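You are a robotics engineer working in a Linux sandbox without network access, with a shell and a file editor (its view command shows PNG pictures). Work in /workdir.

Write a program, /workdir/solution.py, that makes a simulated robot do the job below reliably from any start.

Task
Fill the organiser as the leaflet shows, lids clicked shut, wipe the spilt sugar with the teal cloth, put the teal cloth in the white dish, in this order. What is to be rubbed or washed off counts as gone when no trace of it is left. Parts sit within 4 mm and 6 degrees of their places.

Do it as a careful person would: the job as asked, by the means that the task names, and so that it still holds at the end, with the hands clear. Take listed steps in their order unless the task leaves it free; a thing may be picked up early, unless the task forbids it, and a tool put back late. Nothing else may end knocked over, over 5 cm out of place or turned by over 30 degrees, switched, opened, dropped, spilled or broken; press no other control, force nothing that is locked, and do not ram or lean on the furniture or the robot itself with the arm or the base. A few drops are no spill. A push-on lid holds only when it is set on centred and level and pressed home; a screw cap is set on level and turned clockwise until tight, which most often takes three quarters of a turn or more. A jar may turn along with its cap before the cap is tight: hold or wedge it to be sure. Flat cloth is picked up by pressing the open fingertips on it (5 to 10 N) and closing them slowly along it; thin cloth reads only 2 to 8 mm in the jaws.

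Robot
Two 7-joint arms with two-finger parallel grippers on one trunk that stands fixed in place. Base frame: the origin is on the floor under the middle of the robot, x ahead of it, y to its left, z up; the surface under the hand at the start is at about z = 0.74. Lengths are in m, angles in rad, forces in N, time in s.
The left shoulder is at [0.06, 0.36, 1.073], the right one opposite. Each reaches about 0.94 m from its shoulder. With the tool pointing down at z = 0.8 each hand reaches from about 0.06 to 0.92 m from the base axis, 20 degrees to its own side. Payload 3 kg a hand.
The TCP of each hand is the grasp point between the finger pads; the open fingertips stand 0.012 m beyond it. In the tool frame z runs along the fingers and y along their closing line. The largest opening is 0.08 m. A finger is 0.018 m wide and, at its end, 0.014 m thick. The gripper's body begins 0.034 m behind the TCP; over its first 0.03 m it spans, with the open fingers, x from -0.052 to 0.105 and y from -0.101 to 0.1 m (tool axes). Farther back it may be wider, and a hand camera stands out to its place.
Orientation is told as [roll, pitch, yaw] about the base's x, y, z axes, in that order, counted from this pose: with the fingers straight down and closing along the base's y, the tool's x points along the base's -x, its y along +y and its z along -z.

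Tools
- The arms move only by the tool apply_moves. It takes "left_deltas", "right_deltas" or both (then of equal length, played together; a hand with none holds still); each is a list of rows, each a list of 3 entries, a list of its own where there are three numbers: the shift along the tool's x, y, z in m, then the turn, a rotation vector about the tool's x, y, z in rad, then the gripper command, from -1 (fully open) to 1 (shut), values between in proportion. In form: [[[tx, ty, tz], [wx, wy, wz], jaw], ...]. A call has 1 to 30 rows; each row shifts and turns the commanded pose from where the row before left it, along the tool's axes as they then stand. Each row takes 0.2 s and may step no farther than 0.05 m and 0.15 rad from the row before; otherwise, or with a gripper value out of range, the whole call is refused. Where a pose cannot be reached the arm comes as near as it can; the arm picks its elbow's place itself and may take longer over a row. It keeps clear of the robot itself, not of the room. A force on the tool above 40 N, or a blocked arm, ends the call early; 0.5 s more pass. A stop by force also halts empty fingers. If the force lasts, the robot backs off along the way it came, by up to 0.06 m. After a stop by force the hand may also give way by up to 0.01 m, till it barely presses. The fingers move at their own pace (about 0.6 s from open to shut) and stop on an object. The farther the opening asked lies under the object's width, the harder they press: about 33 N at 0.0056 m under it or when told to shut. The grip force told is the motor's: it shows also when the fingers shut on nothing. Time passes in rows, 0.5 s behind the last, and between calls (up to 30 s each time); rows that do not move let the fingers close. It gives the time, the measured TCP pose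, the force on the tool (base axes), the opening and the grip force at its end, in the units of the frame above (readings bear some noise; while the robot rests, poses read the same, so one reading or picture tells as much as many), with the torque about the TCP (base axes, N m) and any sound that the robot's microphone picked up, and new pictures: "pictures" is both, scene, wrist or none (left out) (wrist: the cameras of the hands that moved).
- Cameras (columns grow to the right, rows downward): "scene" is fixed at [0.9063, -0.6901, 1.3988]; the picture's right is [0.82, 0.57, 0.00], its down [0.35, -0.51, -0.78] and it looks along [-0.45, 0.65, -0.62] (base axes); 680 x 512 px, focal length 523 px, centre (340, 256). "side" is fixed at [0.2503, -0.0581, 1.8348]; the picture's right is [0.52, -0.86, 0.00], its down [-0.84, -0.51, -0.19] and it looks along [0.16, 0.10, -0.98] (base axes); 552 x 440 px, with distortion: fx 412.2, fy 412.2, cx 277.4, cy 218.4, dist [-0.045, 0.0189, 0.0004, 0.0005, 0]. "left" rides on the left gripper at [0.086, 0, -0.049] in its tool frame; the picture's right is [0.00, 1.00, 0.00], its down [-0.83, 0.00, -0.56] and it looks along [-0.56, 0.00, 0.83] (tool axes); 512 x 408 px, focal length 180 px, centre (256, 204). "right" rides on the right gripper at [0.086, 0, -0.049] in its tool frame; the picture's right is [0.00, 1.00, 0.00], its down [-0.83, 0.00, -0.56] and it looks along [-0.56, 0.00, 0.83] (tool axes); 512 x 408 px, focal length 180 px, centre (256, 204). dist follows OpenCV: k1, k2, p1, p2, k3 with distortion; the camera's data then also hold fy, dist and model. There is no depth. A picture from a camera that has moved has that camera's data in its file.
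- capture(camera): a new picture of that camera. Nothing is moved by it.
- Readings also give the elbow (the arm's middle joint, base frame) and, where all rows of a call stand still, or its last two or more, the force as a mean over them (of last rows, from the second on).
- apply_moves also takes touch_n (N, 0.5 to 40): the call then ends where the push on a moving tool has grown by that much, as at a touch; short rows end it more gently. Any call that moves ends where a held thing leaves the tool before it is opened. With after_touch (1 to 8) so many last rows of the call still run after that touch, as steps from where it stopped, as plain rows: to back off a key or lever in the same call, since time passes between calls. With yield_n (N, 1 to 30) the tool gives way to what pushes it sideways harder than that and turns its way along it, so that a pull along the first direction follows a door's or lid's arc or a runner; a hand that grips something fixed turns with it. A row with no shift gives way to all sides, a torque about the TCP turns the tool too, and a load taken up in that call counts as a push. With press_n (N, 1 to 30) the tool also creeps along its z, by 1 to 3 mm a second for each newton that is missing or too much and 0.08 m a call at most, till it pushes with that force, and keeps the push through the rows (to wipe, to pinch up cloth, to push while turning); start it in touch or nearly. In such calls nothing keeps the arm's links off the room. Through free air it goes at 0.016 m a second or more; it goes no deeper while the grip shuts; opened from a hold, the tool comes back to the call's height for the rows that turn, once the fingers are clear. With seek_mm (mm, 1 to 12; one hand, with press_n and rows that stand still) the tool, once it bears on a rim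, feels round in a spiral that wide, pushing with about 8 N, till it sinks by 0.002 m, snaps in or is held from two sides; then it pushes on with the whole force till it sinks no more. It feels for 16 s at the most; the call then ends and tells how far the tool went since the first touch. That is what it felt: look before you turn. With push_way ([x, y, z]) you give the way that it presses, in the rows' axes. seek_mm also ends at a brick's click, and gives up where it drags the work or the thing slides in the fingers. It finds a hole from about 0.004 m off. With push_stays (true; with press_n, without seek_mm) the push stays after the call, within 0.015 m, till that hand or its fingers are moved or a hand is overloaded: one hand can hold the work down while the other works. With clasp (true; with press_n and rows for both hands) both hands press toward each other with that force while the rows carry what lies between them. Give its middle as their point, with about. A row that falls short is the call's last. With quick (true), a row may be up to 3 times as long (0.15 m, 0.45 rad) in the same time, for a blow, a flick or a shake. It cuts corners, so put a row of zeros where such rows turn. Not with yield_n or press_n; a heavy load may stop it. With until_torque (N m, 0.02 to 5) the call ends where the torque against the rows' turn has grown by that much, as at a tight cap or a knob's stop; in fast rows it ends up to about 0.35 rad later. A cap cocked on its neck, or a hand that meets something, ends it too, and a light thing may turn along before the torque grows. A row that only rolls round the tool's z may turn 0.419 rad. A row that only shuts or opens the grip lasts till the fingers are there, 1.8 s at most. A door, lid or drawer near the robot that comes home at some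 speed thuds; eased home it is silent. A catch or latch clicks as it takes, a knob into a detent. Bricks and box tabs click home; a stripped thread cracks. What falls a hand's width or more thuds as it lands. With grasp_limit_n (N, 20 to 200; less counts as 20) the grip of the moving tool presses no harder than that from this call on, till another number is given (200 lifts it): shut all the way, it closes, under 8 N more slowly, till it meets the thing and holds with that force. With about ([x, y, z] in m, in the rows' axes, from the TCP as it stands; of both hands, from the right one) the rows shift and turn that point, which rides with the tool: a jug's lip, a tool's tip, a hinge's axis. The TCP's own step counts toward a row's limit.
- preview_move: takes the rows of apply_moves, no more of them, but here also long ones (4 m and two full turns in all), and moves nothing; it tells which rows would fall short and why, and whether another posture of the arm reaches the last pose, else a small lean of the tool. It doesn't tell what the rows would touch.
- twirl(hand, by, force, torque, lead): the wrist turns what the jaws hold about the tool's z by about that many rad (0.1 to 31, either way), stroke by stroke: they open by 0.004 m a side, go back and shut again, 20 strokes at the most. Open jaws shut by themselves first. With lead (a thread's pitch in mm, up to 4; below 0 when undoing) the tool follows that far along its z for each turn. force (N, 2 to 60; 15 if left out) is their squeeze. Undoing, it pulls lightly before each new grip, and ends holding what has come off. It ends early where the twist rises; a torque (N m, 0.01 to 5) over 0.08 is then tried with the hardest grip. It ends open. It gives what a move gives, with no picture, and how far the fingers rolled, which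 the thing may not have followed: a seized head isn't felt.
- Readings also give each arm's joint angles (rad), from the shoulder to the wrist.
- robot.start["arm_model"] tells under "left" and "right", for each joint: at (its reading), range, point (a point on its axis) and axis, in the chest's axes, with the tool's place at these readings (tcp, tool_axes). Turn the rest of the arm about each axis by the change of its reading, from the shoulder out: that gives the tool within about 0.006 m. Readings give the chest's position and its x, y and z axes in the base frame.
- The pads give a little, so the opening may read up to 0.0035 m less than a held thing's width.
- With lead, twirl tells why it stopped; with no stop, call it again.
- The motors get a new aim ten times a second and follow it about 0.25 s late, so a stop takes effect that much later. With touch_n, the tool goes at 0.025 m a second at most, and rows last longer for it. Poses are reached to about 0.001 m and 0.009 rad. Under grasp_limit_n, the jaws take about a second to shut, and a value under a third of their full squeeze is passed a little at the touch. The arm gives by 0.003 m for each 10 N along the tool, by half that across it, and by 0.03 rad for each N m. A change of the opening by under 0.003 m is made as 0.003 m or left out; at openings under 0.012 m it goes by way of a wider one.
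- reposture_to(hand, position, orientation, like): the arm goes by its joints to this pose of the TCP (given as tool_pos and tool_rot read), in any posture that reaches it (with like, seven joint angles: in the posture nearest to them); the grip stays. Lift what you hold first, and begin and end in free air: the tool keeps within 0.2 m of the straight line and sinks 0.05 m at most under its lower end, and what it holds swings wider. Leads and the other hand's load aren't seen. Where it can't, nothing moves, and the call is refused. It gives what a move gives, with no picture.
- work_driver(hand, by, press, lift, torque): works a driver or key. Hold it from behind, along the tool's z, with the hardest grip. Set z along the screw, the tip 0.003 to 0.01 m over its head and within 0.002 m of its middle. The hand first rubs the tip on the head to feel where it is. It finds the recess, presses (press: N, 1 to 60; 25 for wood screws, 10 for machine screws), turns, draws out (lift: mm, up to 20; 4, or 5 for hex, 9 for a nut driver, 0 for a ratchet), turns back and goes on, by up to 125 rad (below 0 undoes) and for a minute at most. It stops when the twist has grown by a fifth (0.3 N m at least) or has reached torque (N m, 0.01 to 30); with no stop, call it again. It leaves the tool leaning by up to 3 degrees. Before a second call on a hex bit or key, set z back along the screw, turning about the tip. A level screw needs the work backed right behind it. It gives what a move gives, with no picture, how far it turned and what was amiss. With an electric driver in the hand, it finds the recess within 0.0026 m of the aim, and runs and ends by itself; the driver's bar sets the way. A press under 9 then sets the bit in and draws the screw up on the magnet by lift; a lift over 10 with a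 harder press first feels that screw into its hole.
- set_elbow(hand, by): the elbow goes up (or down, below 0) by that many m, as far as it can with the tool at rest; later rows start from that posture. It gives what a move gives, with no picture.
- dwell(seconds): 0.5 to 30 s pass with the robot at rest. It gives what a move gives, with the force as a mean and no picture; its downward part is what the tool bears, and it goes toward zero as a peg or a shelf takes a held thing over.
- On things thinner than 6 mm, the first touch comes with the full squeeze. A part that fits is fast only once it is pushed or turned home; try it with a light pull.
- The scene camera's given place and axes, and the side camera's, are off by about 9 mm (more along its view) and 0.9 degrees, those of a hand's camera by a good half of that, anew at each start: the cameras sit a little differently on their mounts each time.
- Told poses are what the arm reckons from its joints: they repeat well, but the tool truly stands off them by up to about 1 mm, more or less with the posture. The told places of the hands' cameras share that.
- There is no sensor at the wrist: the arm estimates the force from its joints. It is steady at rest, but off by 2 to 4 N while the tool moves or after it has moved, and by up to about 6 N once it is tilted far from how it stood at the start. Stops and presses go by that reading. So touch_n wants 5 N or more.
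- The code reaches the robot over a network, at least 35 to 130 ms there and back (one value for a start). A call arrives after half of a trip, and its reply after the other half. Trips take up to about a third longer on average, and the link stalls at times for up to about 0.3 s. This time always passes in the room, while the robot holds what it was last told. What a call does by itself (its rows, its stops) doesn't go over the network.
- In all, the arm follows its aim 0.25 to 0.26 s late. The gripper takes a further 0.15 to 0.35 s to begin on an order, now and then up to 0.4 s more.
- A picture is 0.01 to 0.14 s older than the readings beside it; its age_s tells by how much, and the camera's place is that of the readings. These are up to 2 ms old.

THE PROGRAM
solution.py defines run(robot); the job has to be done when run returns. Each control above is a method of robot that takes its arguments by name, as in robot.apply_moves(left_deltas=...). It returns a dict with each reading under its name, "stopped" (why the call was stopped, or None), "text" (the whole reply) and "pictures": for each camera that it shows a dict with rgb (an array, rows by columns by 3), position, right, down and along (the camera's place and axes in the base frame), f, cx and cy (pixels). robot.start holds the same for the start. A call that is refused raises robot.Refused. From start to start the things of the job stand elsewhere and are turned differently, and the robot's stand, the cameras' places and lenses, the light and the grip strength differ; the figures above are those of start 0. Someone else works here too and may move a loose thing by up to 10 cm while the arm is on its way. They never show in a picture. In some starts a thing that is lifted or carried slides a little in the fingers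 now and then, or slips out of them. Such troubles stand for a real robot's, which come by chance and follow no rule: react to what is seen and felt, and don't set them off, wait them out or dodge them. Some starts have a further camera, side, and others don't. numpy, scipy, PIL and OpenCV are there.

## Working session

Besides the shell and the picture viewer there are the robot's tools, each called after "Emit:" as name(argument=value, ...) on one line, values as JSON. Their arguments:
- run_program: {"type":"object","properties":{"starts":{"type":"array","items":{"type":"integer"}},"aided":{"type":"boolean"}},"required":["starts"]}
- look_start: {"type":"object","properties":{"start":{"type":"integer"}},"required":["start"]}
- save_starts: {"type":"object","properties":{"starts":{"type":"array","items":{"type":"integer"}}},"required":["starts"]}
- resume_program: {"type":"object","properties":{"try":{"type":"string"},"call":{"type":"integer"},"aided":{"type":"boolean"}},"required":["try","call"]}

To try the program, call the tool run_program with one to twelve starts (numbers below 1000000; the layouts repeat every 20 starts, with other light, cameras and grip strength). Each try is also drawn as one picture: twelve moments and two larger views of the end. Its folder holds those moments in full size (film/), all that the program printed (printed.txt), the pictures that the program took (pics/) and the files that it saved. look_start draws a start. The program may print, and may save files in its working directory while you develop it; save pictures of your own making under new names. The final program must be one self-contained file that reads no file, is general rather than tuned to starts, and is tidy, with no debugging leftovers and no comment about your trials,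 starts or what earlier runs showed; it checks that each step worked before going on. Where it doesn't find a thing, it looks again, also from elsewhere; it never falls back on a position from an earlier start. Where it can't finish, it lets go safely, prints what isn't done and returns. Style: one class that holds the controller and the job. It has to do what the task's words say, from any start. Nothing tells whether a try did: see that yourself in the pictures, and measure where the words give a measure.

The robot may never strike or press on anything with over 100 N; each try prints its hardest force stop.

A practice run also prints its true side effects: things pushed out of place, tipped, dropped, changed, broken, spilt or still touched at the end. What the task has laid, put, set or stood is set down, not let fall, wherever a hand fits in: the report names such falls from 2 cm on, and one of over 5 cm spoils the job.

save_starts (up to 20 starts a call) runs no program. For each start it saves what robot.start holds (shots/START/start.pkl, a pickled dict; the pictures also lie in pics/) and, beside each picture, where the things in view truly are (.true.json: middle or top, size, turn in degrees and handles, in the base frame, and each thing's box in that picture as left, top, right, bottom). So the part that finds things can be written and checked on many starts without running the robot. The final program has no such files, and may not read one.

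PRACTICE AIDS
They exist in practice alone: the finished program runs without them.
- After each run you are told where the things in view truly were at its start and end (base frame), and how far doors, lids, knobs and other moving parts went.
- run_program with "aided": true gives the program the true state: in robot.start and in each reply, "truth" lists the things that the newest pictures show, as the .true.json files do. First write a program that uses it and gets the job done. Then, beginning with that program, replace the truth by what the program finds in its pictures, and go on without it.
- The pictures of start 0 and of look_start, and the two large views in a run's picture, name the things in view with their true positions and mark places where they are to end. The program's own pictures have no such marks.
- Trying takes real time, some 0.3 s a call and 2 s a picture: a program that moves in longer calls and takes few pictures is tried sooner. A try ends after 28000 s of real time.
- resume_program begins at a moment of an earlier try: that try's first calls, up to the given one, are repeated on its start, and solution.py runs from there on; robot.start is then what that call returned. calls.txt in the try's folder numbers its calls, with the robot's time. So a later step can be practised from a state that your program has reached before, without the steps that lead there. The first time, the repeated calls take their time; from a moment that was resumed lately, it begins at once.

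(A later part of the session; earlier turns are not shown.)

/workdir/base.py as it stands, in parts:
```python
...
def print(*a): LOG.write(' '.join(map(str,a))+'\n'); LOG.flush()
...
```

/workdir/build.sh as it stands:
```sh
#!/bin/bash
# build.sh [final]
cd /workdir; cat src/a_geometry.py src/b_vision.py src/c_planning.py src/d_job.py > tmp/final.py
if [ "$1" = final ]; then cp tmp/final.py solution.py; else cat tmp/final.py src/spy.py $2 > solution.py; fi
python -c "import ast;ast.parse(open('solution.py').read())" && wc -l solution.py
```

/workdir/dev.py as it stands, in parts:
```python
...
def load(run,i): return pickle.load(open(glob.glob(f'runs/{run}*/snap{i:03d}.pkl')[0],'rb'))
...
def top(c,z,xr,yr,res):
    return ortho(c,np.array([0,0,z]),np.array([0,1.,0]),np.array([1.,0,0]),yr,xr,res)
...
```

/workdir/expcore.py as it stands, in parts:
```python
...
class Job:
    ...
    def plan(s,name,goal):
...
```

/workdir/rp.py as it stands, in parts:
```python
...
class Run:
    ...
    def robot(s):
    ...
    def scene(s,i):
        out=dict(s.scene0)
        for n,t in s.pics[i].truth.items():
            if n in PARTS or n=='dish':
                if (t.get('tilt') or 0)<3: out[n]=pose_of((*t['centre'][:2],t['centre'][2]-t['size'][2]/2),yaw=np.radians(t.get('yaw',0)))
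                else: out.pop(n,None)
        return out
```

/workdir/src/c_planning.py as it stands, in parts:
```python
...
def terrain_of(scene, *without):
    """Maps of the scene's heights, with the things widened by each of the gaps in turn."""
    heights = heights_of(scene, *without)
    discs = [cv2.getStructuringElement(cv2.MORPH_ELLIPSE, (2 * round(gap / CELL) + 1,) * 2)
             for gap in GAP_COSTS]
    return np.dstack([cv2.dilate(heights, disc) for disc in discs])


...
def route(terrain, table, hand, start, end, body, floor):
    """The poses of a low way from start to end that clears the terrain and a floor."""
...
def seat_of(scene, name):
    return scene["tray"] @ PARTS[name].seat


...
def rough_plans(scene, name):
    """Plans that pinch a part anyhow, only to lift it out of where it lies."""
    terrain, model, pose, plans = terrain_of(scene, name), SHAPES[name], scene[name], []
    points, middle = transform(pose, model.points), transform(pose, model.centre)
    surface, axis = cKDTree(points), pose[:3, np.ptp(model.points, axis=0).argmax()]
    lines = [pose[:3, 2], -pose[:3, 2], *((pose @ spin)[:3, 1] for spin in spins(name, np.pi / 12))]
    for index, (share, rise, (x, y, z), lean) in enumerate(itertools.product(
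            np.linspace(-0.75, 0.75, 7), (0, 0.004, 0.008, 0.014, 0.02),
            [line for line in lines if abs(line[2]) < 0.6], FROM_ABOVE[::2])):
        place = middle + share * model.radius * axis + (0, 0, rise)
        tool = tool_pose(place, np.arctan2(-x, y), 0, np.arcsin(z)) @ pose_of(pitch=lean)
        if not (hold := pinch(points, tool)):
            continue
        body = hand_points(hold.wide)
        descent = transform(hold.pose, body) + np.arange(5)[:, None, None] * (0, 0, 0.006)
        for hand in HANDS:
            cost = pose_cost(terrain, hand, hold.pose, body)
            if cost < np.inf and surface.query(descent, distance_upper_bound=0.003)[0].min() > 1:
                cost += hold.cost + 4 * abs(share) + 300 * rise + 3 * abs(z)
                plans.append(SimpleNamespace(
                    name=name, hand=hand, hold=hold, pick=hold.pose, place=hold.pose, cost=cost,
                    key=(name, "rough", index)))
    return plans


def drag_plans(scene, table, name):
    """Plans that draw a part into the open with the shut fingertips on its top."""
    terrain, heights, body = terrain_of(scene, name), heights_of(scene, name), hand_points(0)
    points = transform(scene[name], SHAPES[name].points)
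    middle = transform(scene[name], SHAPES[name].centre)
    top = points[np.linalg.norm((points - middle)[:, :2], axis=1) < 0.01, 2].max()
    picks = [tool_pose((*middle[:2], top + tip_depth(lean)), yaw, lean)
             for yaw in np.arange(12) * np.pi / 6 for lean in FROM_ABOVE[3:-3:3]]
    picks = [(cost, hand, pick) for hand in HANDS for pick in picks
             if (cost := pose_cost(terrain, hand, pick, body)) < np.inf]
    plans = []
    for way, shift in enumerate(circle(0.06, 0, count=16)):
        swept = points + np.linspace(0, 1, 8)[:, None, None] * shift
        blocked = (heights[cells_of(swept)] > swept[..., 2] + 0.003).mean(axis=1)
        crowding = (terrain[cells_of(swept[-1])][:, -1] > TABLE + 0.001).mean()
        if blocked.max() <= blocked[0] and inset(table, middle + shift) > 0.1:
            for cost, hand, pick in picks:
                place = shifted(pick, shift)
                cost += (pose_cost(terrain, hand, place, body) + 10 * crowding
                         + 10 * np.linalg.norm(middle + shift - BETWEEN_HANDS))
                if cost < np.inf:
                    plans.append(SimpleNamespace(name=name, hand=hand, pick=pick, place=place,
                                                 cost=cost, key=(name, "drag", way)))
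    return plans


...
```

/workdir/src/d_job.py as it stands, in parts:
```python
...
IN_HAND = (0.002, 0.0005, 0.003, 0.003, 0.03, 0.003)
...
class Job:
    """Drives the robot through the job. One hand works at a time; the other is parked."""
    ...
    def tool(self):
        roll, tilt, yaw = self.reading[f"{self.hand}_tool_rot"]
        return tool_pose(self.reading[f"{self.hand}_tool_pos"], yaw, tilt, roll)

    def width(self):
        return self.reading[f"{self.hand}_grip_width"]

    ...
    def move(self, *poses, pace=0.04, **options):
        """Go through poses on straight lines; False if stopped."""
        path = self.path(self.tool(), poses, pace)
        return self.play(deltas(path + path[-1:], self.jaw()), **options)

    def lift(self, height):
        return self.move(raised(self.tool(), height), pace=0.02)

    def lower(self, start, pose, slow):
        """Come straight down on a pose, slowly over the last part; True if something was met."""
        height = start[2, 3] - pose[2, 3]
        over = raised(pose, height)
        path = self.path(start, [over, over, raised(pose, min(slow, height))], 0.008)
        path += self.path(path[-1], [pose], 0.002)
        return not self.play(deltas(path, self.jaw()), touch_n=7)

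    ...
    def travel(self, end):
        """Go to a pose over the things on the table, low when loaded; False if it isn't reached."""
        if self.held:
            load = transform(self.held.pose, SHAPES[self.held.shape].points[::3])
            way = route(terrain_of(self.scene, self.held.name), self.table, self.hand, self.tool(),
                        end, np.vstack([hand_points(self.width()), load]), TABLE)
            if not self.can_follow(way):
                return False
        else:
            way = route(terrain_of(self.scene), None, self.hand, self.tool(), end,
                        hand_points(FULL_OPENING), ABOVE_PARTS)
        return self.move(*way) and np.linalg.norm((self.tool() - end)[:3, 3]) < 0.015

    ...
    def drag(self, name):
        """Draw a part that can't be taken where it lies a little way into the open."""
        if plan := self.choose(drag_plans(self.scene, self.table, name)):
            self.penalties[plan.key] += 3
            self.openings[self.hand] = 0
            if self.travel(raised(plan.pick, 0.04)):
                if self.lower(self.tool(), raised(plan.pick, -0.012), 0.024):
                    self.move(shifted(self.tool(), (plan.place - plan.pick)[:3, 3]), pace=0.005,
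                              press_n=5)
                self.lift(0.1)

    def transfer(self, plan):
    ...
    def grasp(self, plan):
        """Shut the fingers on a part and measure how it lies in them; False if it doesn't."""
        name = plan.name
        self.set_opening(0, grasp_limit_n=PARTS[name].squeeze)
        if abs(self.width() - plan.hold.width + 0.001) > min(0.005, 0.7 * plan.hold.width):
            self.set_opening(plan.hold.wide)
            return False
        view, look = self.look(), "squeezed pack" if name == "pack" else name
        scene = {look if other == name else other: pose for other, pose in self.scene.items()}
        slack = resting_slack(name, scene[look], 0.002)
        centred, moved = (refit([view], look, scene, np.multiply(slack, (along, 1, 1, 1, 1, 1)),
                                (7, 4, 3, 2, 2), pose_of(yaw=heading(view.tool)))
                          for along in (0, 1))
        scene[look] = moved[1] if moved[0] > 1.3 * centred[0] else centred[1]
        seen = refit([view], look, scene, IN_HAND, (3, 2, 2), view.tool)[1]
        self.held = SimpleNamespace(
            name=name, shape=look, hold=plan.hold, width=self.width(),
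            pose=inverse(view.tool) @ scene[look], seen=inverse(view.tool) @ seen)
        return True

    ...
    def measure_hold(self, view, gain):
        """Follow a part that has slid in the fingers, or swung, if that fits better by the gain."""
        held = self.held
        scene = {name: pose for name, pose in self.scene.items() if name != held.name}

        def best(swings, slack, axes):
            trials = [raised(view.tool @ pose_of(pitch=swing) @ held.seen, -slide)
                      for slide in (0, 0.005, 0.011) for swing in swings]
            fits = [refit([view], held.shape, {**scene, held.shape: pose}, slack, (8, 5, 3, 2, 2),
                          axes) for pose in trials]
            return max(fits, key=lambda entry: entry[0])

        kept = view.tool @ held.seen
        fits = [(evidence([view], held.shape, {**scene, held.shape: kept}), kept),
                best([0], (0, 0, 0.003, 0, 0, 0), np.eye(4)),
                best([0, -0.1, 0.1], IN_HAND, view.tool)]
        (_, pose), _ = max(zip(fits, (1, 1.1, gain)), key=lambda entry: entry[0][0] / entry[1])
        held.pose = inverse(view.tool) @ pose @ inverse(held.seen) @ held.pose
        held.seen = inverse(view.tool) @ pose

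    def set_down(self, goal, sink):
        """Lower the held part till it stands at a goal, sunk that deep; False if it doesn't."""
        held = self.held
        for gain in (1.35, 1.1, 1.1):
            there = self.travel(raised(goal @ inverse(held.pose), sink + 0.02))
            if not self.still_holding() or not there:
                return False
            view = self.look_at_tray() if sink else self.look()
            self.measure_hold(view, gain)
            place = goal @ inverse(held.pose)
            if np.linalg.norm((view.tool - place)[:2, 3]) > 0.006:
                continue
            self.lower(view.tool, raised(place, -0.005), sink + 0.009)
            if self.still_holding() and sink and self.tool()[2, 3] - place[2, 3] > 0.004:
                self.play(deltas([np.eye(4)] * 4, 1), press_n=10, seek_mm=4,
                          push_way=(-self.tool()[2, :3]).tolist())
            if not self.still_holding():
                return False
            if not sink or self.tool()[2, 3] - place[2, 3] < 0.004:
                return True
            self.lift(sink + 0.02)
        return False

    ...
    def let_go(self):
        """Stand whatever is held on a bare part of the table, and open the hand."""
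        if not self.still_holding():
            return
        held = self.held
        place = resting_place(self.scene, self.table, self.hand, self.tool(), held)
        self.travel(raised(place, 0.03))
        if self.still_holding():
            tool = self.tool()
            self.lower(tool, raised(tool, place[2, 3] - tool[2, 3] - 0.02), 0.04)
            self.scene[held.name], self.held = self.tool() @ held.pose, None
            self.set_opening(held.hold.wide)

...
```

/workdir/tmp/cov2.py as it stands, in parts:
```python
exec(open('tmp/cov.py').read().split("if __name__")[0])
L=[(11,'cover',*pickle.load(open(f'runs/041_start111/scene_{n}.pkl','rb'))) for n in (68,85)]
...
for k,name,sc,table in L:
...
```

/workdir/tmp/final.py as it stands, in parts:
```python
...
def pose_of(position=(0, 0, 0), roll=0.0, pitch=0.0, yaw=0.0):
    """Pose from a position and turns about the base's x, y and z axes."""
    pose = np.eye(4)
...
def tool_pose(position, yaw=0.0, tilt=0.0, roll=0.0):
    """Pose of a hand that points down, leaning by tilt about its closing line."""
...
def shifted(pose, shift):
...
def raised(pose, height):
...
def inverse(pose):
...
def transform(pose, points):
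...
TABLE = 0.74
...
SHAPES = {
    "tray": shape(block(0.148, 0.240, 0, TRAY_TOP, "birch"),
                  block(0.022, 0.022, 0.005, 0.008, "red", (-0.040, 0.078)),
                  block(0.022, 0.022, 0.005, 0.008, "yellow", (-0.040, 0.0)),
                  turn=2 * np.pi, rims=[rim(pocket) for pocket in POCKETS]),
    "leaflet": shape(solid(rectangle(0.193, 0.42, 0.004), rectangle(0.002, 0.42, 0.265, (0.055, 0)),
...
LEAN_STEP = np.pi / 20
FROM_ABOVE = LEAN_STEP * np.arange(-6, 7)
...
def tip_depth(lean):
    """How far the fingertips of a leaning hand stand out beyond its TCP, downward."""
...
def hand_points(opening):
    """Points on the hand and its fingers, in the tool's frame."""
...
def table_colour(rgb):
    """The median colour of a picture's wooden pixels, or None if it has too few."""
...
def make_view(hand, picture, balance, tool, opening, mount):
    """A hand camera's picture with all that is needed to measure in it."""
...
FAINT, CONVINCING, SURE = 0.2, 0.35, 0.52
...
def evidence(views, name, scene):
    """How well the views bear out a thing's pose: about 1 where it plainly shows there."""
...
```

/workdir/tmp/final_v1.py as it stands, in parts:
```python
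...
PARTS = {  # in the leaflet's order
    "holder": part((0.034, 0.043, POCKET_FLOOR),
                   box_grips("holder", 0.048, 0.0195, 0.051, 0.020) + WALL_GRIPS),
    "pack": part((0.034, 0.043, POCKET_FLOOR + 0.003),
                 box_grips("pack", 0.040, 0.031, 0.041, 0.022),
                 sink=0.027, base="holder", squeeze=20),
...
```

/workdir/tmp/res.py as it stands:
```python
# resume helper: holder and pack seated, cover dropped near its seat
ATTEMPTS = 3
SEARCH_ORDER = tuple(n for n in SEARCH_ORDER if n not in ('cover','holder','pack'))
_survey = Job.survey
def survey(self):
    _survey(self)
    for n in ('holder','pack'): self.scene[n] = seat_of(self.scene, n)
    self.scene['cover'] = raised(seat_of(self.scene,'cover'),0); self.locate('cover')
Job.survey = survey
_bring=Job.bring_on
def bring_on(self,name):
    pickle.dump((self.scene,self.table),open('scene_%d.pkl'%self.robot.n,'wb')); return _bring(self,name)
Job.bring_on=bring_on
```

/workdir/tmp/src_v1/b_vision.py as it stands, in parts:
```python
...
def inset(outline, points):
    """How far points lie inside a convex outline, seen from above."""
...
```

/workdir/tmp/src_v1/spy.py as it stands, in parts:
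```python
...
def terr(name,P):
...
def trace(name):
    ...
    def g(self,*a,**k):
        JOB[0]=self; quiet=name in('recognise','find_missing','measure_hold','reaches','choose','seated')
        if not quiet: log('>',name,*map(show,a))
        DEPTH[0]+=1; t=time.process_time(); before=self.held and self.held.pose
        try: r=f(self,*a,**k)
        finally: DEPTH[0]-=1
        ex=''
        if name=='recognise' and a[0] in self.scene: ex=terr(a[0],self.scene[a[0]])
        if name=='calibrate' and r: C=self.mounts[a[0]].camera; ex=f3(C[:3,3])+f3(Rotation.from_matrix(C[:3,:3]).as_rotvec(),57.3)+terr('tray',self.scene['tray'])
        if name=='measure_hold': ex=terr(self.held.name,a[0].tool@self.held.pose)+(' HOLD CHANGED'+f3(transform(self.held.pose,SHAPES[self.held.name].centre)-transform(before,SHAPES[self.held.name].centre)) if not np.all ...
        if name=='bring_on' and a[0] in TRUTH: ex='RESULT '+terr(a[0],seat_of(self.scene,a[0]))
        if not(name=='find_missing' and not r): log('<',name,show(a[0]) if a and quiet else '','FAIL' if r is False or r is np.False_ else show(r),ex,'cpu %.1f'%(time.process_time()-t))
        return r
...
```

```bash
cd /workdir; python - <<'E'
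p='src/d_job.py'; s=open(p).read()
def rep(a,b):
    global s
    assert s.count(a)==1,a
    s=s.replace(a,b)
rep('''            load = transform(self.held.pose, SHAPES[self.held.shape].points[::3])
            way = route(terrain_of(self.scene, self.held.name), self.table, self.hand, self.tool(),
                        end, np.vstack([hand_points(self.width()), load]), TABLE)
''','''            model, terrain = SHAPES[self.held.shape], terrain_of(self.scene, self.held.name)
            if model.turn:  # the end of a long thing dips if it swings in the fingers
                terrain[terrain > TABLE + 0.001] += 0.012
            body = [hand_points(self.width()), transform(self.held.pose, model.points[::3])]
            way = route(terrain, self.table, self.hand, self.tool(), end, np.vstack(body), TABLE)
''')
rep('''                if self.lower(self.tool(), raised(plan.pick, -0.012), 0.024):
                    self.move(shifted(self.tool(), (plan.place - plan.pick)[:3, 3]), pace=0.005,
                              press_n=5)
                self.lift(0.1)
''','''                on_top = self.lower(self.tool(), raised(plan.pick, -0.012), 0.024)
                press = {"press_n": 5, "push_way": (-self.tool()[2, :3]).tolist()}
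                self.move(shifted(self.tool(), (plan.place - plan.pick)[:3, 3]), pace=0.005,
                          **press if on_top else {"touch_n": 12})
                self.lift(0.1)
''')
rep('''        seen = refit([view], look, scene, IN_HAND, (3, 2, 2), view.tool)[1]
        self.held = SimpleNamespace(
            name=name, shape=look, hold=plan.hold, width=self.width(),
''','''        score, seen = refit([view], look, scene, IN_HAND, (3, 2, 2), view.tool)
        self.held = SimpleNamespace(
            name=name, shape=look, hold=plan.hold, width=self.width(), score=score,
''')
rep('''        """Follow a part that has slid in the fingers, or swung, if that fits better by the gain."""
''','''        """Follow a part that has slid in the fingers, or swung, if that fits better by the gain.

        False if it has moved too far to be followed; it is then reckoned to hang low.
        """
''')
rep('''        (_, pose), _ = max(zip(fits, (1, 1.1, gain)), key=lambda entry: entry[0][0] / entry[1])
        held.pose = inverse(view.tool) @ pose @ inverse(held.seen) @ held.pose
        held.seen = inverse(view.tool) @ pose
''','''        (score, pose), _ = max(zip(fits, (1, 1.1, gain)), key=lambda entry: entry[0][0] / entry[1])
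        if not (followed := score > min(CONVINCING, 0.5 * held.score)):
            pose = raised(kept, -0.75 * SHAPES[held.shape].radius)
        held.pose = inverse(view.tool) @ pose @ inverse(held.seen) @ held.pose
        held.seen = inverse(view.tool) @ pose
        return followed
''')
rep('''            self.measure_hold(view, gain)
''','''            if not self.measure_hold(view, gain):
                return False
''')
rep('''            tool = self.tool()
            self.lower(tool, raised(tool, place[2, 3] - tool[2, 3] - 0.02), 0.04)
''','''            depth = self.tool()[2, 3] - TABLE - 0.016
            self.lower(self.tool(), raised(self.tool(), -depth), depth)
''')
open(p,'w').write(s)
p='src/c_planning.py'; s=open(p).read()
rep('''    """Plans that draw a part into the open with the shut fingertips on its top."""
''','''    """Plans that draw a part into the open with the shut fingertips on its top or in its mouth."""
''')
rep('''    picks = [tool_pose((*middle[:2], top + tip_depth(lean)), yaw, lean)
             for yaw in np.arange(12) * np.pi / 6 for lean in FROM_ABOVE[3:-3:3]]
''','''    if (hollow := SHAPES[name].hollow) and hollow.facing * scene[name][2, 2] > 0.7:
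        top -= 0.012
    picks = [tool_pose((*middle[:2], top + tip_depth(lean)), yaw, lean)
             for yaw in np.arange(12) * np.pi / 6 for lean in LEAN_STEP * np.array([-5, -3, 0, 3])]
''')
open(p,'w').write(s)
p='src/spy.py'; s=open(p).read()
rep('''        if name=='measure_hold': ex=terr(self.held.name,a[0].tool@self.held.pose)+''','''        if name=='measure_hold': h=self.held; ex='ev %.2f/%.2f '%(evidence([a[0]],h.shape,{**{n:p for n,p in self.scene.items() if n!=h.name},h.shape:a[0].tool@h.seen}),h.score)+terr(self.held.name,a[0].tool@self.held.pose)+''')
open(p,'w').write(s)
E
awk 'length>100' src/[a-d]*.py; python tmp/cov2.py tmp/bad1.pkl tmp/bad2.pkl | cut -c1-150
cat > tmp/h111.py <<'E'
exec(open('rp.py').read())
import json
exec(open('tmp/res.py').read().split('_survey')[0])
R=Run('041_start111')
def view(n,w):
    j=json.load(open(f'runs/038_start111/pics/{n}.json')); j['rgb']=cv2.imread(f'runs/038_start111/pics/{n}.png')[...,::-1].copy()
    c=np.array(R.colours['left']); t=table_colour(j['rgb'])
    return make_view('left',j,np.median(c/c[:,1:2],0)*(t if t is not None else c[-1])[1],None,w,R.corr['left'])
j=Job(R.robot()); j.scene=dict(R.scene0)
for n in ('holder','pack'): j.scene[n]=seat_of(j.scene,n)
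v=view('111_left',.0586); j.scene['cover']=pose_of((.681,.339,TABLE),yaw=np.radians(-69))
j.scene['cover']=refit([v],'cover',j.scene,(.003,.003,0,0,0,.03),(7,4,3,2,2))[1]
score,seen=refit([v],'cover',j.scene,IN_HAND,(3,2,2),v.tool); print(score)
j.held=SimpleNamespace(name='cover',shape='cover',score=score,pose=inverse(v.tool)@seen,seen=inverse(v.tool)@seen)
_r=refit
def refit(*a,**k):
    r=_r(*a,**k); print('%.2f'%r[0],end=' '); return r
print(j.measure_hold(view('115_left',.0586),1.35))
E
python tmp/h111.py
```

```text
11 cover [807. -21. 784.] rough 88 c2.5 w44 [807. -22. 788.] [ 0.34  0.21 -0.92] drag 21 c9.4 [807. -21. 833.] [  0. -60.] 0.7s 0.1s
11 cover [814. -37. 770.] rough 12 c8.9 w58 [816. -31. 787.] [ 0.18 -0.42 -0.89] drag 13 c9.2 [814. -37. 798.] [-23.  55.] 0.4s 0.1s
1 cover [778.  45. 772.] rough 0 None drag 91 c4.2 [778.  45. 802.] [-23.  55.] 0.4s 0.1s
6 cover [806. -86. 788.] rough 0 None drag 109 c5.3 [806. -86. 840.] [ 42. -42.] 0.4s 0.1s
8 holder [547.  20. 787.] rough 0 None drag 747 c10.3 [547.  20. 832.] [-23. -55.] 1.1s 0.4s
5 pack [860.  44. 760.] rough 0 None drag 8 c8.1 [860.  44. 795.] [-23.  55.] 0.2s 0.1s
5 pack [860.  -3. 772.] rough 4 c10.5 w45 [842.  -3. 786.] [ 0.25  0.44 -0.86] drag 6 c11.8 [860.  -3. 816.] [  0. -60.] 0.3s 0.1s
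10 pack [505.  48. 788.] rough 62 c7.9 w45 [497.  46. 804.] [ 0.38  0.39 -0.84] drag 581 c9.8 [505.  48. 828.] [-60.   0.] 0.8s 0.3s
12 pack [729. 149. 769.] rough 19 c9.9 w41 [757. 131. 786.] [ 0.14  0.4  -0.9 ] drag 212 c3.1 [729. 149. 810.] [-23.  55.] 0.5s 0.2s
8 pack [681. -18. 760.] rough 2 c13.2 w45 [676. -66. 780.] [ 0.03  0.31 -0.95] drag 129 c4.9 [681. -18. 793.] [23. 55.] 0.4s 0.1s
1 pack [821. -33. 762.] rough 0 None drag 32 c4.6 [821. -33. 797.] [-23.  55.] 0.3s 0.1s
10 holder [478. 149. 799.] rough 0 None drag 622 c3.4 [478. 149. 846.] [23. 55.] 1.5s 0.3s
4 holder [ 771. -103.  793.] rough 3 c17.1 w30 [ 820. -120.  833.] [ 0.77  0.38 -0.52] drag 135 c7.7 [ 771. -103.  845.] [-23.  55.] 0.8s 0.1s
15 holder [854.  65. 776.] rough 0 None drag 19 c9.9 [854.  65. 825.] [ 0. 60.] 0.4s 0.1s
16 pack [731.  86. 780.] rough 21 c7.7 w41 [729.  78. 796.] [ 0.11  0.42 -0.9 ] drag 182 c3.0 [731.  86. 822.] [-23.  55.] 0.7s 0.2s
17 cap [668. -48. 774.] rough 26 c8.3 w35 [664. -48. 787.] [ 0.21  0.59 -0.78] drag 0 None 2.4s 0.1s
16 soy [585.  -5. 778.] rough 95 c9.0 w40 [561. -31. 789.] [-0.11 -0.64 -0.76] drag 334 c6.4 [585.  -5. 811.] [-60.   0.] 2.3s 0.2s
2 cap [ 571. -119.  770.] rough 0 None drag 0 None 5.2s 0.1s
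10 vinegar [514. 159. 769.] rough 24 c11.6 w40 [502. 165. 781.] [ 0.37 -0.45 -0.81] drag 355 c2.4 [514. 159. 803.] [-42.  42.] 2.4s 0.3s
1.016524590265485
0.05 0.07 0.05 0.09 0.10 0.05 0.07 0.10 0.06 0.07 0.08 0.08 False
```

```bash
cd /workdir; python - <<'E'
p='src/d_job.py'; s=open(p).read()
a='''**press if on_top else {"touch_n": 12})'''
assert a in s
open(p,'w').write(s.replace(a,'''**(press if on_top else {"touch_n": 12}))'''))
E
sed -i 's/^ATTEMPTS = 3//' tmp/res.py; cat > tmp/stop.py <<'E'
_next=Job.next_part
def next_part(self):
    n=_next(self)
    if n==globals().get('STOPAT','flask'): raise RuntimeError('practice ends here')
    return n
Job.next_part=next_part
STEPS={n:STEPS[n] for n in list(PARTS)[:list(PARTS).index(globals().get('STOPAT','flask'))]}
E
./build.sh dev "tmp/res.py tmp/stop.py"
```

```text
2118 solution.py
```

Emit:
resume_program(try="038_start111", call=97, aided=true)

```text
start 111: the program ran to its end; ended at 818 s after 244 calls; force stops 0; side effects: none; picture: runs/042_start111/film.png
truly, at the start (base frame, m): tissue holder middle [0.731, 0.144, 0.755], turned 47.0 degrees; tissue pack middle [0.462, 0.071, 0.763], turned 108.0 degrees; peach flask middle [0.536, -0.178, 0.8], turned -124.0 degrees; soy sauce cruet middle [0.568, -0.001, 0.783], turned 53.0 degrees; vinegar cruet middle [0.632, -0.231, 0.783], turned -63.0 degrees; toothpick pot middle [0.482, -0.328, 0.77], turned 79.0 degrees; tissue cover middle [0.681, 0.339, 0.762], turned -69.0 degrees; toothpick cap middle [0.41, -0.2, 0.752], turned -45.0 degrees; teal cloth middle [0.478, 0.241, 0.745], its own corners [[0.424, 0.293, 0.741], [0.422, 0.287, 0.744], [0.421, 0.285, 0.746], [0.429, 0.291, 0.749]], 28% lying open; spilt sugar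 middle [0.495, -0.1, 0.74], turned 90.0 degrees; white dish top [0.663, -0.462, 0.743], turned 98.0 degrees; white dish middle [0.663, -0.462, 0.748], turned -82.0 degrees
truly, at the end (base frame, m): tissue holder middle [0.703, -0.031, 0.761], turned 90.0 degrees; tissue pack middle [0.704, -0.032, 0.773], turned 90.0 degrees; peach flask middle [0.536, -0.178, 0.8], turned -124.0 degrees; soy sauce cruet middle [0.568, -0.001, 0.783], turned 53.0 degrees; vinegar cruet middle [0.632, -0.231, 0.783], turned -63.0 degrees; toothpick pot middle [0.482, -0.328, 0.77], turned 79.0 degrees; tissue cover middle [0.703, -0.031, 0.784], turned 90.0 degrees; toothpick cap middle [0.41, -0.2, 0.752], turned -45.0 degrees; teal cloth middle [0.478, 0.241, 0.745], its own corners [[0.424, 0.293, 0.741], [0.422, 0.287, 0.744], [0.421, 0.285, 0.746], [0.429, 0.291, 0.749]], 28% lying open; spilt sugar middle [0.495, -0.1, 0.74], turned 90.0 degrees; white dish top [0.663, -0.462, 0.743], turned 98.0 degrees
Stopped: practice ends here.
```

```bash
cd /workdir; python an3.py 042; sed -n '/bring_on cover/,$p' runs/042_start111/log.txt | grep -v " pic \|find_m\|look_cl\|fit release" | grep -v "right=1[0-9] t.* 99[0-9]\.\| 100[0-9]\.[0-9]\] " | cut -c1-190 | head -60
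```

```text
== 042_start111 Stopped: practice ends here. 
   cover: ROUGH@70/25 grasp!@81/27 cover t105@89/31 ROUGH@89/31 grasp!@99/33 cover t105@108/37 DRAG@108/37 cover t115@131/45 cover t115@139/49 DRAG@142/49 cover t170@157/53 RELAY@158/53 release!@197/63 found cover 0.51 FAIL err[-2.2 -0.9 -1.2][0.2]@209/67
> bring_on cover
 < choose [] None  cpu 0.0
 < choose [] None  cpu 0.0
 < choose [] None  cpu 0.0
  #69  right=30 t 384.8 [339.4 -578.9 1099.6] [-0.3 0.0 0.0] F [0.4 -0.9 -1.9] w 0.08 q3 2.24  
  #70 reposture_to hand=right position=3 orientation=3 like=7 t 389.9 [339.7 -580.0 1100.3] [0.0 -0.1 0.0] F [0.3 1.0 -4.2] w 0.08 q3 -0.02  
 < choose list90 plan(('cover', 'rough', 233) ROUGH c2.5 -12/-17>-12/-17 [806.8 -22.1 787.9])  cpu 0.1
 > approach plan(('cover', 'rough', 233) ROUGH c2.5 -12/-17>-12/-17 [806.8 -22.1 787.9])
  #73  right=30 t 397.1 [775.6 -59.6 949.6] [15.2 -15.9 -11.4] F [-0.6 -1.7 0.0] w 0.0678 q3 0.36  
  #74  right=5 t 398.7 [806.8 -22.1 933.0] [16.1 -17.3 -12.2] F [0.4 1.0 -2.2] w 0.0678 q3 0.32  
  fit approach cover ev 1.14 moved [0.8 -0.3 0.0] err[-0.4 -0.4 -0.8][-0.3] tilt 106/106
  fit approach cover ev 1.14 moved [0.8 -0.3 -0.1] err[-0.4 -0.4 -1.0][-0.2] tilt 106/106
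  #76  right=3 t 400.1 [807.8 -22.4 854.1] [16.6 -17.1 -12.8] F [0.7 1.6 -2.8] w 0.0678 q3 0.29  
  fit approach cover ev 1.14 moved [0.1 -0.1 0.3] err[-0.2 -0.5 -0.7][-0.2] tilt 105/106
  fit approach cover ev 1.21 moved [0.0 -0.0 0.2] err[-0.3 -0.4 -0.7][-0.2] tilt 105/106
  #79  touch_n=7 right=13 t 404.5 [807.5 -22.5 788.5] [16.2 -17.4 -12.2] F [-0.1 -0.4 -2.4] w 0.0678 q3 0.25  
 < approach  True  cpu 0.4
 > grasp plan(('cover', 'rough', 233) ROUGH c2.5 -12/-17>-12/-17 [806.8 -22.1 787.9])
  #80  grasp_limit_n=40 right=1 t 405.8 [807.6 -22.5 788.5] [16.2 -17.4 -12.2] F [-0.1 -0.8 -1.6] w 0.025 q3 0.25  
  #81  right=1 t 407.5 [807.6 -22.5 788.4] [16.2 -17.3 -12.2] F [-0.4 -1.0 -1.7] w 0.0672 q3 0.26  
 < grasp  FAIL  cpu 0.0
 > let_go
 < let_go  None  cpu 0.0
 > locate cover
    found cover 0.97 next 0.00 [806.9 -20.5 783.9]
   < recognise cover True err[-1.1 -0.5 -1.1][0.3] tilt 105/105 cpu 6.8
 < locate  None  cpu 7.7
< bring_on  None RESULT err[-105.0 -12.2 -1.2][-80.0] tilt 0/105 cpu 9.1
> bring_on cover
 < choose [] None  cpu 0.0
 < choose [] None  cpu 0.0
 < choose [] None  cpu 0.0
 < choose list87 plan(('cover', 'rough', 228) ROUGH c2.5 168/17>168/17 [806.8 -21.5 787.6])  cpu 0.0
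 > approach plan(('cover', 'rough', 228) ROUGH c2.5 168/17>168/17 [806.8 -21.5 787.6])
  #92  right=14 t 433.5 [806.7 -21.1 934.4] [-16.0 17.5 168.0] F [-1.2 0.4 -2.5] w 0.0672 q3 0.74  
  fit approach cover ev 0.92 moved [-0.6 -0.4 8.0] err[-2.0 -1.1 7.7][0.6] tilt 103/105
  fit approach cover ev 0.92 moved [-0.6 -0.4 7.9] err[-1.9 -1.1 7.6][0.6] tilt 103/105
  #94  right=3 t 434.9 [805.9 -21.6 861.7] [-13.6 15.5 168.8] F [-0.3 1.0 -0.2] w 0.0672 q3 0.67  
  fit approach cover ev 0.66 moved [1.1 0.5 -3.3] err[-0.8 -0.6 4.2][0.3] tilt 103/105
  fit approach cover ev 0.99 moved [0.7 0.2 -5.1] err[-1.0 -0.8 2.0][0.6] tilt 104/105
  #97  touch_n=7 right=13 t 439.4 [807.8 -22.4 791.0] [-14.8 16.8 168.5] F [-0.7 -0.6 -0.1] w 0.0672 q3 0.61  
 < approach  True  cpu 0.3
 > grasp plan(('cover', 'rough', 228) ROUGH c2.5 168/17>168/17 [806.8 -21.5 787.6])
  MOVED cover [0.808, -0.02, 0.785] [0.808, -0.015, 0.786] 100
  #98  grasp_limit_n=40 right=1 t 441.1 [807.7 -22.5 791.2] [-14.8 16.7 168.4] F [-0.7 -0.5 -0.4] w 0.0291 q3 0.61  
  #99  right=1 t 442.4 [807.7 -22.5 791.2] [-14.8 16.7 168.4] F [-0.7 -0.8 -0.8] w 0.0672 q3 0.61  
 < grasp  FAIL  cpu 0.0
 > let_go
 < let_go  None  cpu 0.0
 > locate cover
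   #100  right=30 t 449.1 [687.4 0.3 991.5] [-1.7 4.5 -32.7] F [0.5 -1.1 -2.9] w 0.0672 q3 0.24  
    found cover 0.99 next 0.00 [807.1 -17.5 783.7]
   < recognise cover True err[-0.9 0.5 -1.3][-0.3] tilt 105/105 cpu 6.5
 < locate  None  cpu 7.3
< bring_on  None RESULT err[-105.0 -14.2 -1.2][-81.0] tilt 0/105 cpu 8.5
> bring_on cover
 < choose [] None  cpu 0.0
 < choose [] None  cpu 0.0
 < choose [] None  cpu 0.0
 > drag cover
```

```bash
cd /workdir; python - <<'E'
p='src/c_planning.py'; s=open(p).read()
def rep(a,b):
    global s
    assert s.count(a)==1,a
    s=s.replace(a,b)
rep('''    lines = [pose[:3, 2], -pose[:3, 2]''','''    if model.hollow:  # the pads find nothing to bear on in its mouth
        mouth = model.hollow.mouth
        points = points[(np.abs(model.points[:, 2] - mouth[0, 2]) > 0.001)
                        | (inset(mouth[:, :2], model.points) < 0)]
    lines = [pose[:3, 2], -pose[:3, 2]''')
open(p,'w').write(s)
E
grep -n "def inset" -A8 src/b_vision.py; python tmp/cov2.py tmp/bad1.pkl | cut -c1-110; sed -n '/> drag cover/,$p' runs/042_start111/log.txt | grep -v " pic \|find_m\|look_cl\|choose \[\]\|let_go" | grep -v "right=1[0-9] t.* 99[0-9]\.\| 100[0-9]\.[0-9]\] " | cut -c1-170 | head -100
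```

```text
168:def inset(outline, points):
169-    """How far points lie inside a convex outline, seen from above."""
170-    sides = ConvexHull(outline).equations
171-    return -(points[..., :2] @ sides[:, :2].T + sides[:, 2]).max(axis=-1)
172-
173-
174-@functools.cache
175-def colour_probes(name):
176-    """Points where a thing makes a colour likely (weight over 0) or unlikely (under 0)."""
11 cover [807. -21. 784.] rough 5 c9.9 w44 [861. -34. 807.] [ 0.34  0.21 -0.92] drag 21 c9.4 [807. -21. 833.] 
11 cover [814. -37. 770.] rough 12 c8.9 w58 [816. -31. 787.] [ 0.18 -0.42 -0.89] drag 13 c9.2 [814. -37. 798.]
1 cover [778.  45. 772.] rough 0 None drag 91 c4.2 [778.  45. 802.] [-23.  55.] 0.4s 0.1s
6 cover [806. -86. 788.] rough 0 None drag 109 c5.3 [806. -86. 840.] [ 42. -42.] 0.2s 0.1s
8 holder [547.  20. 787.] rough 0 None drag 747 c10.3 [547.  20. 832.] [-23. -55.] 0.4s 0.4s
5 pack [860.  44. 760.] rough 0 None drag 8 c8.1 [860.  44. 795.] [-23.  55.] 0.2s 0.1s
5 pack [860.  -3. 772.] rough 4 c10.5 w45 [842.  -3. 786.] [ 0.25  0.44 -0.86] drag 6 c11.8 [860.  -3. 816.] [
10 pack [505.  48. 788.] rough 62 c7.9 w45 [497.  46. 804.] [ 0.38  0.39 -0.84] drag 581 c9.8 [505.  48. 828.]
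12 pack [729. 149. 769.] rough 19 c9.9 w41 [757. 131. 786.] [ 0.14  0.4  -0.9 ] drag 212 c3.1 [729. 149. 810.]
8 pack [681. -18. 760.] rough 2 c13.2 w45 [676. -66. 780.] [ 0.03  0.31 -0.95] drag 129 c4.9 [681. -18. 793.] 
1 pack [821. -33. 762.] rough 0 None drag 32 c4.6 [821. -33. 797.] [-23.  55.] 0.3s 0.1s
10 holder [478. 149. 799.] rough 0 None drag 622 c3.4 [478. 149. 846.] [23. 55.] 0.5s 0.3s
4 holder [ 771. -103.  793.] rough 3 c17.1 w30 [ 820. -120.  833.] [ 0.77  0.38 -0.52] drag 135 c7.7 [ 771. -1
15 holder [854.  65. 776.] rough 0 None drag 19 c9.9 [854.  65. 825.] [ 0. 60.] 0.2s 0.1s
16 pack [731.  86. 780.] rough 21 c7.7 w41 [729.  78. 796.] [ 0.11  0.42 -0.9 ] drag 182 c3.0 [731.  86. 822.]
 > drag cover
  < choose list21 plan(('cover', 'drag', 12) DRAG c9.5 60/-27>60/-27 [807.1 -77.5 831.8])  cpu 0.0
  #111  right=13 t 472.0 [807.6 -17.0 871.2] [0.1 -26.9 60.0] F [-0.5 2.0 -1.4] w 0.0 q3 0.52  
  MOVED cover [0.808, -0.018, 0.785] [0.809, -0.017, 0.781] 105
  MOVED leaflet [0.96, 0.007, 0.873] [0.965, 0.007, 0.873] 0
  #112  touch_n=7 right=20 t 476.7 [807.1 -17.2 827.6] [0.1 -26.9 60.0] F [-0.9 0.5 -1.5] w 0.0 q3 0.50 STOP 
  MOVED cover [0.809, -0.017, 0.781] [0.811, -0.026, 0.777] 117
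  MOVED leaflet [0.965, 0.007, 0.873] [0.97, 0.008, 0.873] 0
  #113  press_n=5 push_way=3 right=13 t 479.9 [806.8 -78.0 797.0] [0.1 -26.9 60.0] F [-0.1 0.9 -0.4] w 0.0 q3 0.52  
  #114  right=6 t 481.7 [806.3 -77.9 896.7] [0.1 -26.9 60.0] F [-0.8 1.9 -3.4] w 0.0 q3 0.56  
 < drag  None  cpu 0.1
 > locate cover
  #115  right=23 t 486.9 [467.0 -299.1 1062.1] [0.1 31.1 -0.3] F [-0.7 0.8 -1.9] w 0.0 q3 0.28  
  #117  right=13 t 490.2 [655.9 -279.6 1067.4] [-0.1 26.1 0.2] F [-1.0 -1.7 -1.7] w 0.0 q3 0.27  
  #119  right=11 t 493.2 [586.0 -180.3 1120.7] [0.2 0.0 0.1] F [-0.3 -0.7 -1.9] w 0.0 q3 0.35  
  #121  right=13 t 496.6 [526.6 -0.2 1068.0] [-0.1 25.6 -0.3] F [-0.9 0.3 -1.6] w 0.0 q3 0.53  
  #123  right=30 t 503.5 [341.3 -579.9 1100.6] [-0.2 0.2 0.3] F [0.3 2.9 -2.6] w 0.0 q3 -0.23  
  #124  left=18 t 507.7 [466.6 299.1 1063.5] [-0.1 31.1 -0.1] F [3.9 2.5 0.2] w 0.0794 q3 -0.23  
  #126  left=13 t 511.1 [656.3 280.5 1066.5] [0.1 26.0 -0.1] F [3.1 1.8 -0.4] w 0.0794 q3 -0.26  
  #128  left=11 t 514.1 [586.5 179.3 1121.6] [-0.2 -0.1 0.3] F [3.3 -0.4 0.2] w 0.0794 q3 -0.18  
  #130  left=13 t 517.5 [525.2 0.3 1067.2] [0.1 26.0 -0.3] F [1.5 0.8 -0.3] w 0.0794 q3 -0.03  
   found cover 0.90 next 0.00 [810.3 -26.1 775.4]
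  < recognise cover True err[-0.7 -0.1 -1.6][0.1] tilt 115/117 cpu 11.7
   #134  left=13 t 537.3 [598.3 65.1 993.5] [-0.2 31.5 -56.0] F [1.6 0.4 0.3] w 0.0794 q3 -0.04  
    found cover 0.94 next 0.00 [810.9 -26.9 774.6]
   < recognise cover True err[-0.1 -0.9 -2.4][-0.2] tilt 115/117 cpu 8.0
 < locate  None  cpu 22.0
< bring_on  None RESULT err[-108.0 -6.2 6.8][-78.0] tilt 0/117 cpu 22.3
> bring_on cover
 > drag cover
   #140  left=30 t 559.6 [361.7 537.0 1098.2] [0.1 0.4 3.4] F [2.1 -1.5 0.7] w 0.0794 q3 -0.71  
   #141  left=5 t 561.1 [339.9 580.0 1102.0] [0.0 0.3 0.0] F [2.5 2.2 -1.1] w 0.0794 q3 -0.76  
   #142 reposture_to hand=left position=3 orientation=3 like=7 t 563.4 [340.3 580.1 1099.9] [0.0 0.0 -0.3] F [2.3 -0.2 -1.3] w 0.0794 q3 -0.02  
  < choose list13 plan(('cover', 'drag', 12) DRAG c9.6 60/-27>60/-27 [810.9 -86.9 825.0])  cpu 0.1
  #145  right=30 t 570.2 [767.5 -80.9 898.9] [0.3 -24.5 53.9] F [-1.5 0.9 -1.3] w 0.0 q3 0.22  
  #146  right=6 t 571.9 [813.4 -28.0 867.1] [0.1 -27.2 59.6] F [0.1 1.4 -2.9] w 0.0 q3 0.25  
  #147  touch_n=7 right=20 t 576.3 [811.0 -26.5 824.5] [0.1 -27.2 60.0] F [-1.6 0.7 -0.1] w 0.0 q3 0.26 STOP 
  MOVED cover [0.811, -0.026, 0.777] [0.813, -0.056, 0.771] 172
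  MOVED leaflet [0.97, 0.008, 0.873] [0.976, 0.008, 0.873] 0
  #148  press_n=5 push_way=3 right=14 t 579.6 [810.8 -86.2 808.5] [0.1 -27.3 60.1] F [-1.3 1.6 2.6] w 0.0 q3 0.30  
  #149  right=6 t 581.4 [810.9 -86.1 905.9] [0.1 -27.2 60.1] F [-0.5 1.6 -3.8] w 0.0 q3 0.30  
 < drag  None  cpu 0.3
 > locate cover
    found cover 0.84 next 0.00 [812.6 -57.0 769.5]
   < recognise cover True err[-0.4 0.0 -1.5][0.5] tilt 170/172 cpu 7.0
 < locate  None  cpu 7.8
< bring_on  None RESULT err[-110.0 24.8 12.8][-73.0] tilt 0/172 cpu 8.8
> bring_on cover
  #158  right=30 t 613.1 [341.6 -581.6 1098.3] [0.1 0.0 0.3] F [0.3 1.7 -2.1] w 0.0 q3 -0.32  
 < choose list182 plan(('cover', 'left', 18) RELAY c10.6 -197/26>-120/-54 [665.4 169.4 855.6])  cpu 0.1
 > approach plan(('cover', 'left', 18) RELAY c10.6 -197/26>-120/-54 [665.4 169.4 855.6])
  #161  left=30 t 619.8 [713.5 34.4 937.2] [-0.7 22.8 -172.6] F [1.2 -1.0 -0.7] w 0.0794 q3 0.48  
  #162  left=7 t 621.8 [766.8 -43.9 907.4] [-0.8 26.1 163.1] F [1.0 -0.5 -1.9] w 0.0794 q3 0.54  
  fit approach cover ev 0.86 moved [-1.5 0.3 0.4] err[-1.4 -0.2 -1.3][-0.1] tilt 172/172
  fit approach cover ev 0.86 moved [-1.5 0.3 0.3] err[-1.4 -0.2 -1.3][-0.1] tilt 172/172
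  #164  left=4 t 623.6 [766.4 -42.5 826.8] [0.3 27.9 163.2] F [2.8 -0.1 -0.2] w 0.0794 q3 0.45  
  fit approach cover ev 0.87 moved [0.8 -0.2 1.1] err[-0.7 -0.2 -0.2][-0.2] tilt 171/172
  fit approach cover ev 0.90 moved [0.7 -0.2 1.1] err[-0.8 -0.2 -0.2][-0.1] tilt 172/172
  #167  touch_n=7 left=9 t 626.7 [765.8 -42.3 788.6] [0.3 27.8 162.7] F [0.7 -0.5 -1.1] w 0.0794 q3 0.42  
 < approach  True  cpu 0.4
 > grasp plan(('cover', 'left', 18) RELAY c10.6 -197/26>-120/-54 [665.4 169.4 855.6])
  #168  grasp_limit_n=40 left=1 t 628.4 [765.9 -42.5 788.7] [-0.1 27.7 162.6] F [2.4 0.3 -0.7] w 0.0589 q3 0.42  
  fit grasp cover ev 0.85 moved [0.2 -0.1 -0.1] err[-0.6 -0.1 -0.6][-0.2] tilt 171/172
 < grasp  True  cpu 0.1
 > set_down . 0.0
  #171  left=22 t 633.7 [665.1 170.2 875.2] [0.5 -54.0 -120.4] F [2.4 1.0 1.2] w 0.0589 q3 0.81  
  < measure_hold . True ev 0.97/0.85 err[-0.0 -1.0 0.0][41.0] tilt 90/90 cpu 0.2
  #173  touch_n=7 left=10 t 636.9 [665.8 169.4 855.8] [0.4 -54.0 -120.4] F [4.2 -0.6 1.6] w 0.0589 q3 0.79 STOP 
 < set_down  True  cpu 0.4
 > release .
  #174  left=1 t 638.0 [665.7 169.3 855.7] [0.3 -54.0 -120.4] F [4.2 -0.6 1.0] w 0.0701 q3 0.79  
  #175  left=4 t 639.4 [665.8 169.7 863.4] [0.3 -54.0 -120.4] F [3.9 1.4 1.7] w 0.0701 q3 0.80  
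  fit release cover ev 0.98 moved [1.1 -0.9 0.0] err[0.2 -0.9 0.5][-15.0] tilt 90/90
  #177  left=4 t 641.0 [665.0 170.1 914.3] [0.4 -54.0 -120.4] F [3.7 2.9 0.7] w 0.0701 q3 0.84  
 < release  True  cpu 0.2
< bring_on  None RESULT err[42.0 -192.2 -21.2][30.0] tilt 0/90 cpu 4.2
> bring_on cover
  #178  left=28 t 647.4 [338.7 579.4 1098.2] [-0.2 -0.2 0.0] F [2.6 0.0 1.6] w 0.0701 q3 0.72  
  #179 reposture_to hand=left position=3 orientation=3 like=7 t 649.6 [340.2 580.4 1099.3] [-0.2 -0.2 0.0] F [1.1 -0.3 -1.2] w 0.0701 q3 -0.02  
 < choose list6 plan(('cover', 'left', 0) seat c1.7 -120/54>-90/-36 [703.0 -30.2 795.0])  cpu 0.1
 > approach plan(('cover', 'left', 0) seat c1.7 -120/54>-90/-36 [703.0 -30.2 795.0])
  #182  left=27 t 656.1 [655.1 149.0 975.4] [-0.7 54.1 -120.5] F [1.1 -0.7 1.2] w 0.08 q3 0.57  
  fit approach cover ev 0.95 moved [-0.8 0.0 0.0] err[-0.6 -0.9 0.5][-14.9] tilt 90/90
  fit approach cover ev 0.95 moved [-0.8 0.0 0.0] err[-0.6 -0.9 0.5][-14.9] tilt 90/90
  #184  left=3 t 657.5 [655.0 150.2 896.8] [0.5 54.2 -119.4] F [-0.2 0.1 0.8] w 0.08 q3 0.51  
  fit approach cover ev 0.96 moved [0.0 0.4 0.0] err[-0.6 -0.4 0.5][-15.1] tilt 90/90
  fit approach cover ev 1.08 moved [-0.0 0.3 0.0] err[-0.6 -0.6 0.5][-15.0] tilt 90/90
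  #187  touch_n=7 left=16 t 662.7 [653.6 148.8 806.0] [0.5 54.1 -119.4] F [-0.2 -0.4 0.3] w 0.08 q3 0.47  
 < approach  True  cpu 0.3
 > grasp plan(('cover', 'left', 0) seat c1.7 -120/54>-90/-36 [703.0 -30.2 795.0])
  #188  grasp_limit_n=40 left=1 t 664.3 [653.8 148.6 806.3] [-0.2 53.9 -120.0] F [-0.6 -1.8 0.2] w 0.0589 q3 0.47  
  fit grasp cover ev 0.68 moved [-0.2 -0.2 -0.0] err[-1.0 -1.4 -0.4][-68.6] tilt 90/90
 < grasp  True  cpu 0.1
 > set_down . 0.033
  #191  left=17 t 668.8 [702.5 -30.6 848.7] [-0.6 -36.3 -89.7] F [2.4 2.9 1.0] w 0.0589 q3 1.00  
  < measure_hold . True ev 0.85/0.68 err[0.2 -0.3 -0.4][0.1] HOLD CHANGED[-0.1 0.4 0.6] cpu 0.1
  #193  touch_n=7 left=27 t 675.7 [703.8 -30.2 797.1] [-0.2 -36.0 -90.0] F [2.8 2.3 0.9] w 0.0589 q3 0.95 STOP 
 < set_down  True  cpu 0.3
 > release .
  #194  left=1 t 676.9 [703.1 -30.8 796.7] [-0.2 -36.0 -90.0] F [3.6 2.3 1.0] w 0.071 q3 0.95  
```

```bash
cd /workdir; sed -n '/#193 /,$p' runs/042_start111/log.txt | grep -v " pic \|look_cl\|choose \[\]\|let_go" | grep -v "t=1[0-9] t.* 99[0-9]\.\| 10[0-9][0-9]\.[0-9]\] " | cut -c1-170 | head -50
```

```text
  #193  touch_n=7 left=27 t 675.7 [703.8 -30.2 797.1] [-0.2 -36.0 -90.0] F [2.8 2.3 0.9] w 0.0589 q3 0.95 STOP 
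 < set_down  True  cpu 0.3
 > release .
  #194  left=1 t 676.9 [703.1 -30.8 796.7] [-0.2 -36.0 -90.0] F [3.6 2.3 1.0] w 0.071 q3 0.95  
  #195  left=4 t 678.2 [703.9 -30.1 805.4] [-0.2 -36.0 -90.0] F [2.9 1.0 0.6] w 0.071 q3 0.95  
  fit release cover ev 0.11 moved [-0.2 0.4 0.0] err[-2.2 -0.9 -1.2][0.2]
  #197  left=4 t 679.8 [703.1 -29.7 854.8] [-0.2 -36.0 -90.0] F [1.5 0.9 -0.1] w 0.071 q3 1.00  
 < release  FAIL  cpu 0.2
 > locate cover
   #200 reposture_to hand=left position=3 orientation=3 like=7 t 695.5 [340.5 579.8 1100.1] [0.2 0.3 0.0] F [0.7 -0.3 1.0] w 0.071 q3 -0.01  
    found cover 0.51 next 0.00 [704.0 -32.3 782.9]
   < recognise cover FAIL err[-2.2 -0.9 -1.2][0.2] cpu 8.1
  #214  left=11 t 733.1 [585.9 180.1 1121.1] [-0.3 0.1 0.1] F [2.8 0.1 -0.3] w 0.071 q3 0.09  
  #218  left=30 t 743.4 [341.8 580.1 1100.1] [0.0 -0.1 -0.3] F [4.6 0.1 -0.4] w 0.071 q3 -0.44  
  #223  right=11 t 754.1 [586.4 -180.2 1121.2] [0.0 -0.1 0.1] F [-1.1 0.3 -2.1] w 0.0 q3 0.21  
   found cover 0.51 next 0.00 [702.5 -31.4 783.6]
  < recognise cover True err[-2.5 -0.4 -1.4][-0.5] tilt 2/0 cpu 15.6
    found cover 0.51 next 0.00 [702.4 -31.5 783.7]
   < recognise cover True err[-2.6 -0.5 -1.3][-0.1] tilt 3/0 cpu 8.6
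 < locate  None  cpu 35.7
< bring_on  None RESULT err[-2.0 -1.2 -1.2][-0.0] cpu 36.8
> press_home cover
 < choose list15 plan(('cover', 'right', 'press')  c0.0 90/0>90/0 [704.0 -31.3 817.5])  cpu 0.0
 #237  right=14 t 799.7 [703.4 -31.4 837.5] [2.6 0.2 90.0] F [-0.1 -0.3 -0.8] w 0.0282 q3 0.41  
 #238  right=4 t 801.0 [703.7 -32.2 820.5] [2.6 0.2 90.0] F [-2.4 -0.8 -0.5] w 0.0282 q3 0.40  
 #239  touch_n=12 right=25 t 803.6 [705.7 -30.9 820.3] [1.9 0.6 89.5] F [-1.1 0.1 1.2] w 0.0282 q3 0.39 STOP 
 #240  right=2 t 804.6 [703.7 -31.2 820.6] [3.0 0.1 90.0] F [2.5 2.2 0.2] w 0.0282 q3 0.40  
 #241  touch_n=22 right=25 t 808.4 [705.2 -31.5 819.0] [1.7 0.4 89.9] F [-0.4 1.8 -0.3] w 0.0282 q3 0.39 STOP ['heard: snap']
 #242  right=4 t 809.8 [704.1 -30.9 868.4] [2.9 0.5 89.9] F [-0.7 0.4 -1.8] w 0.0282 q3 0.42  
< press_home  True  cpu 0.1
END [] cpu 124 rss 315
```

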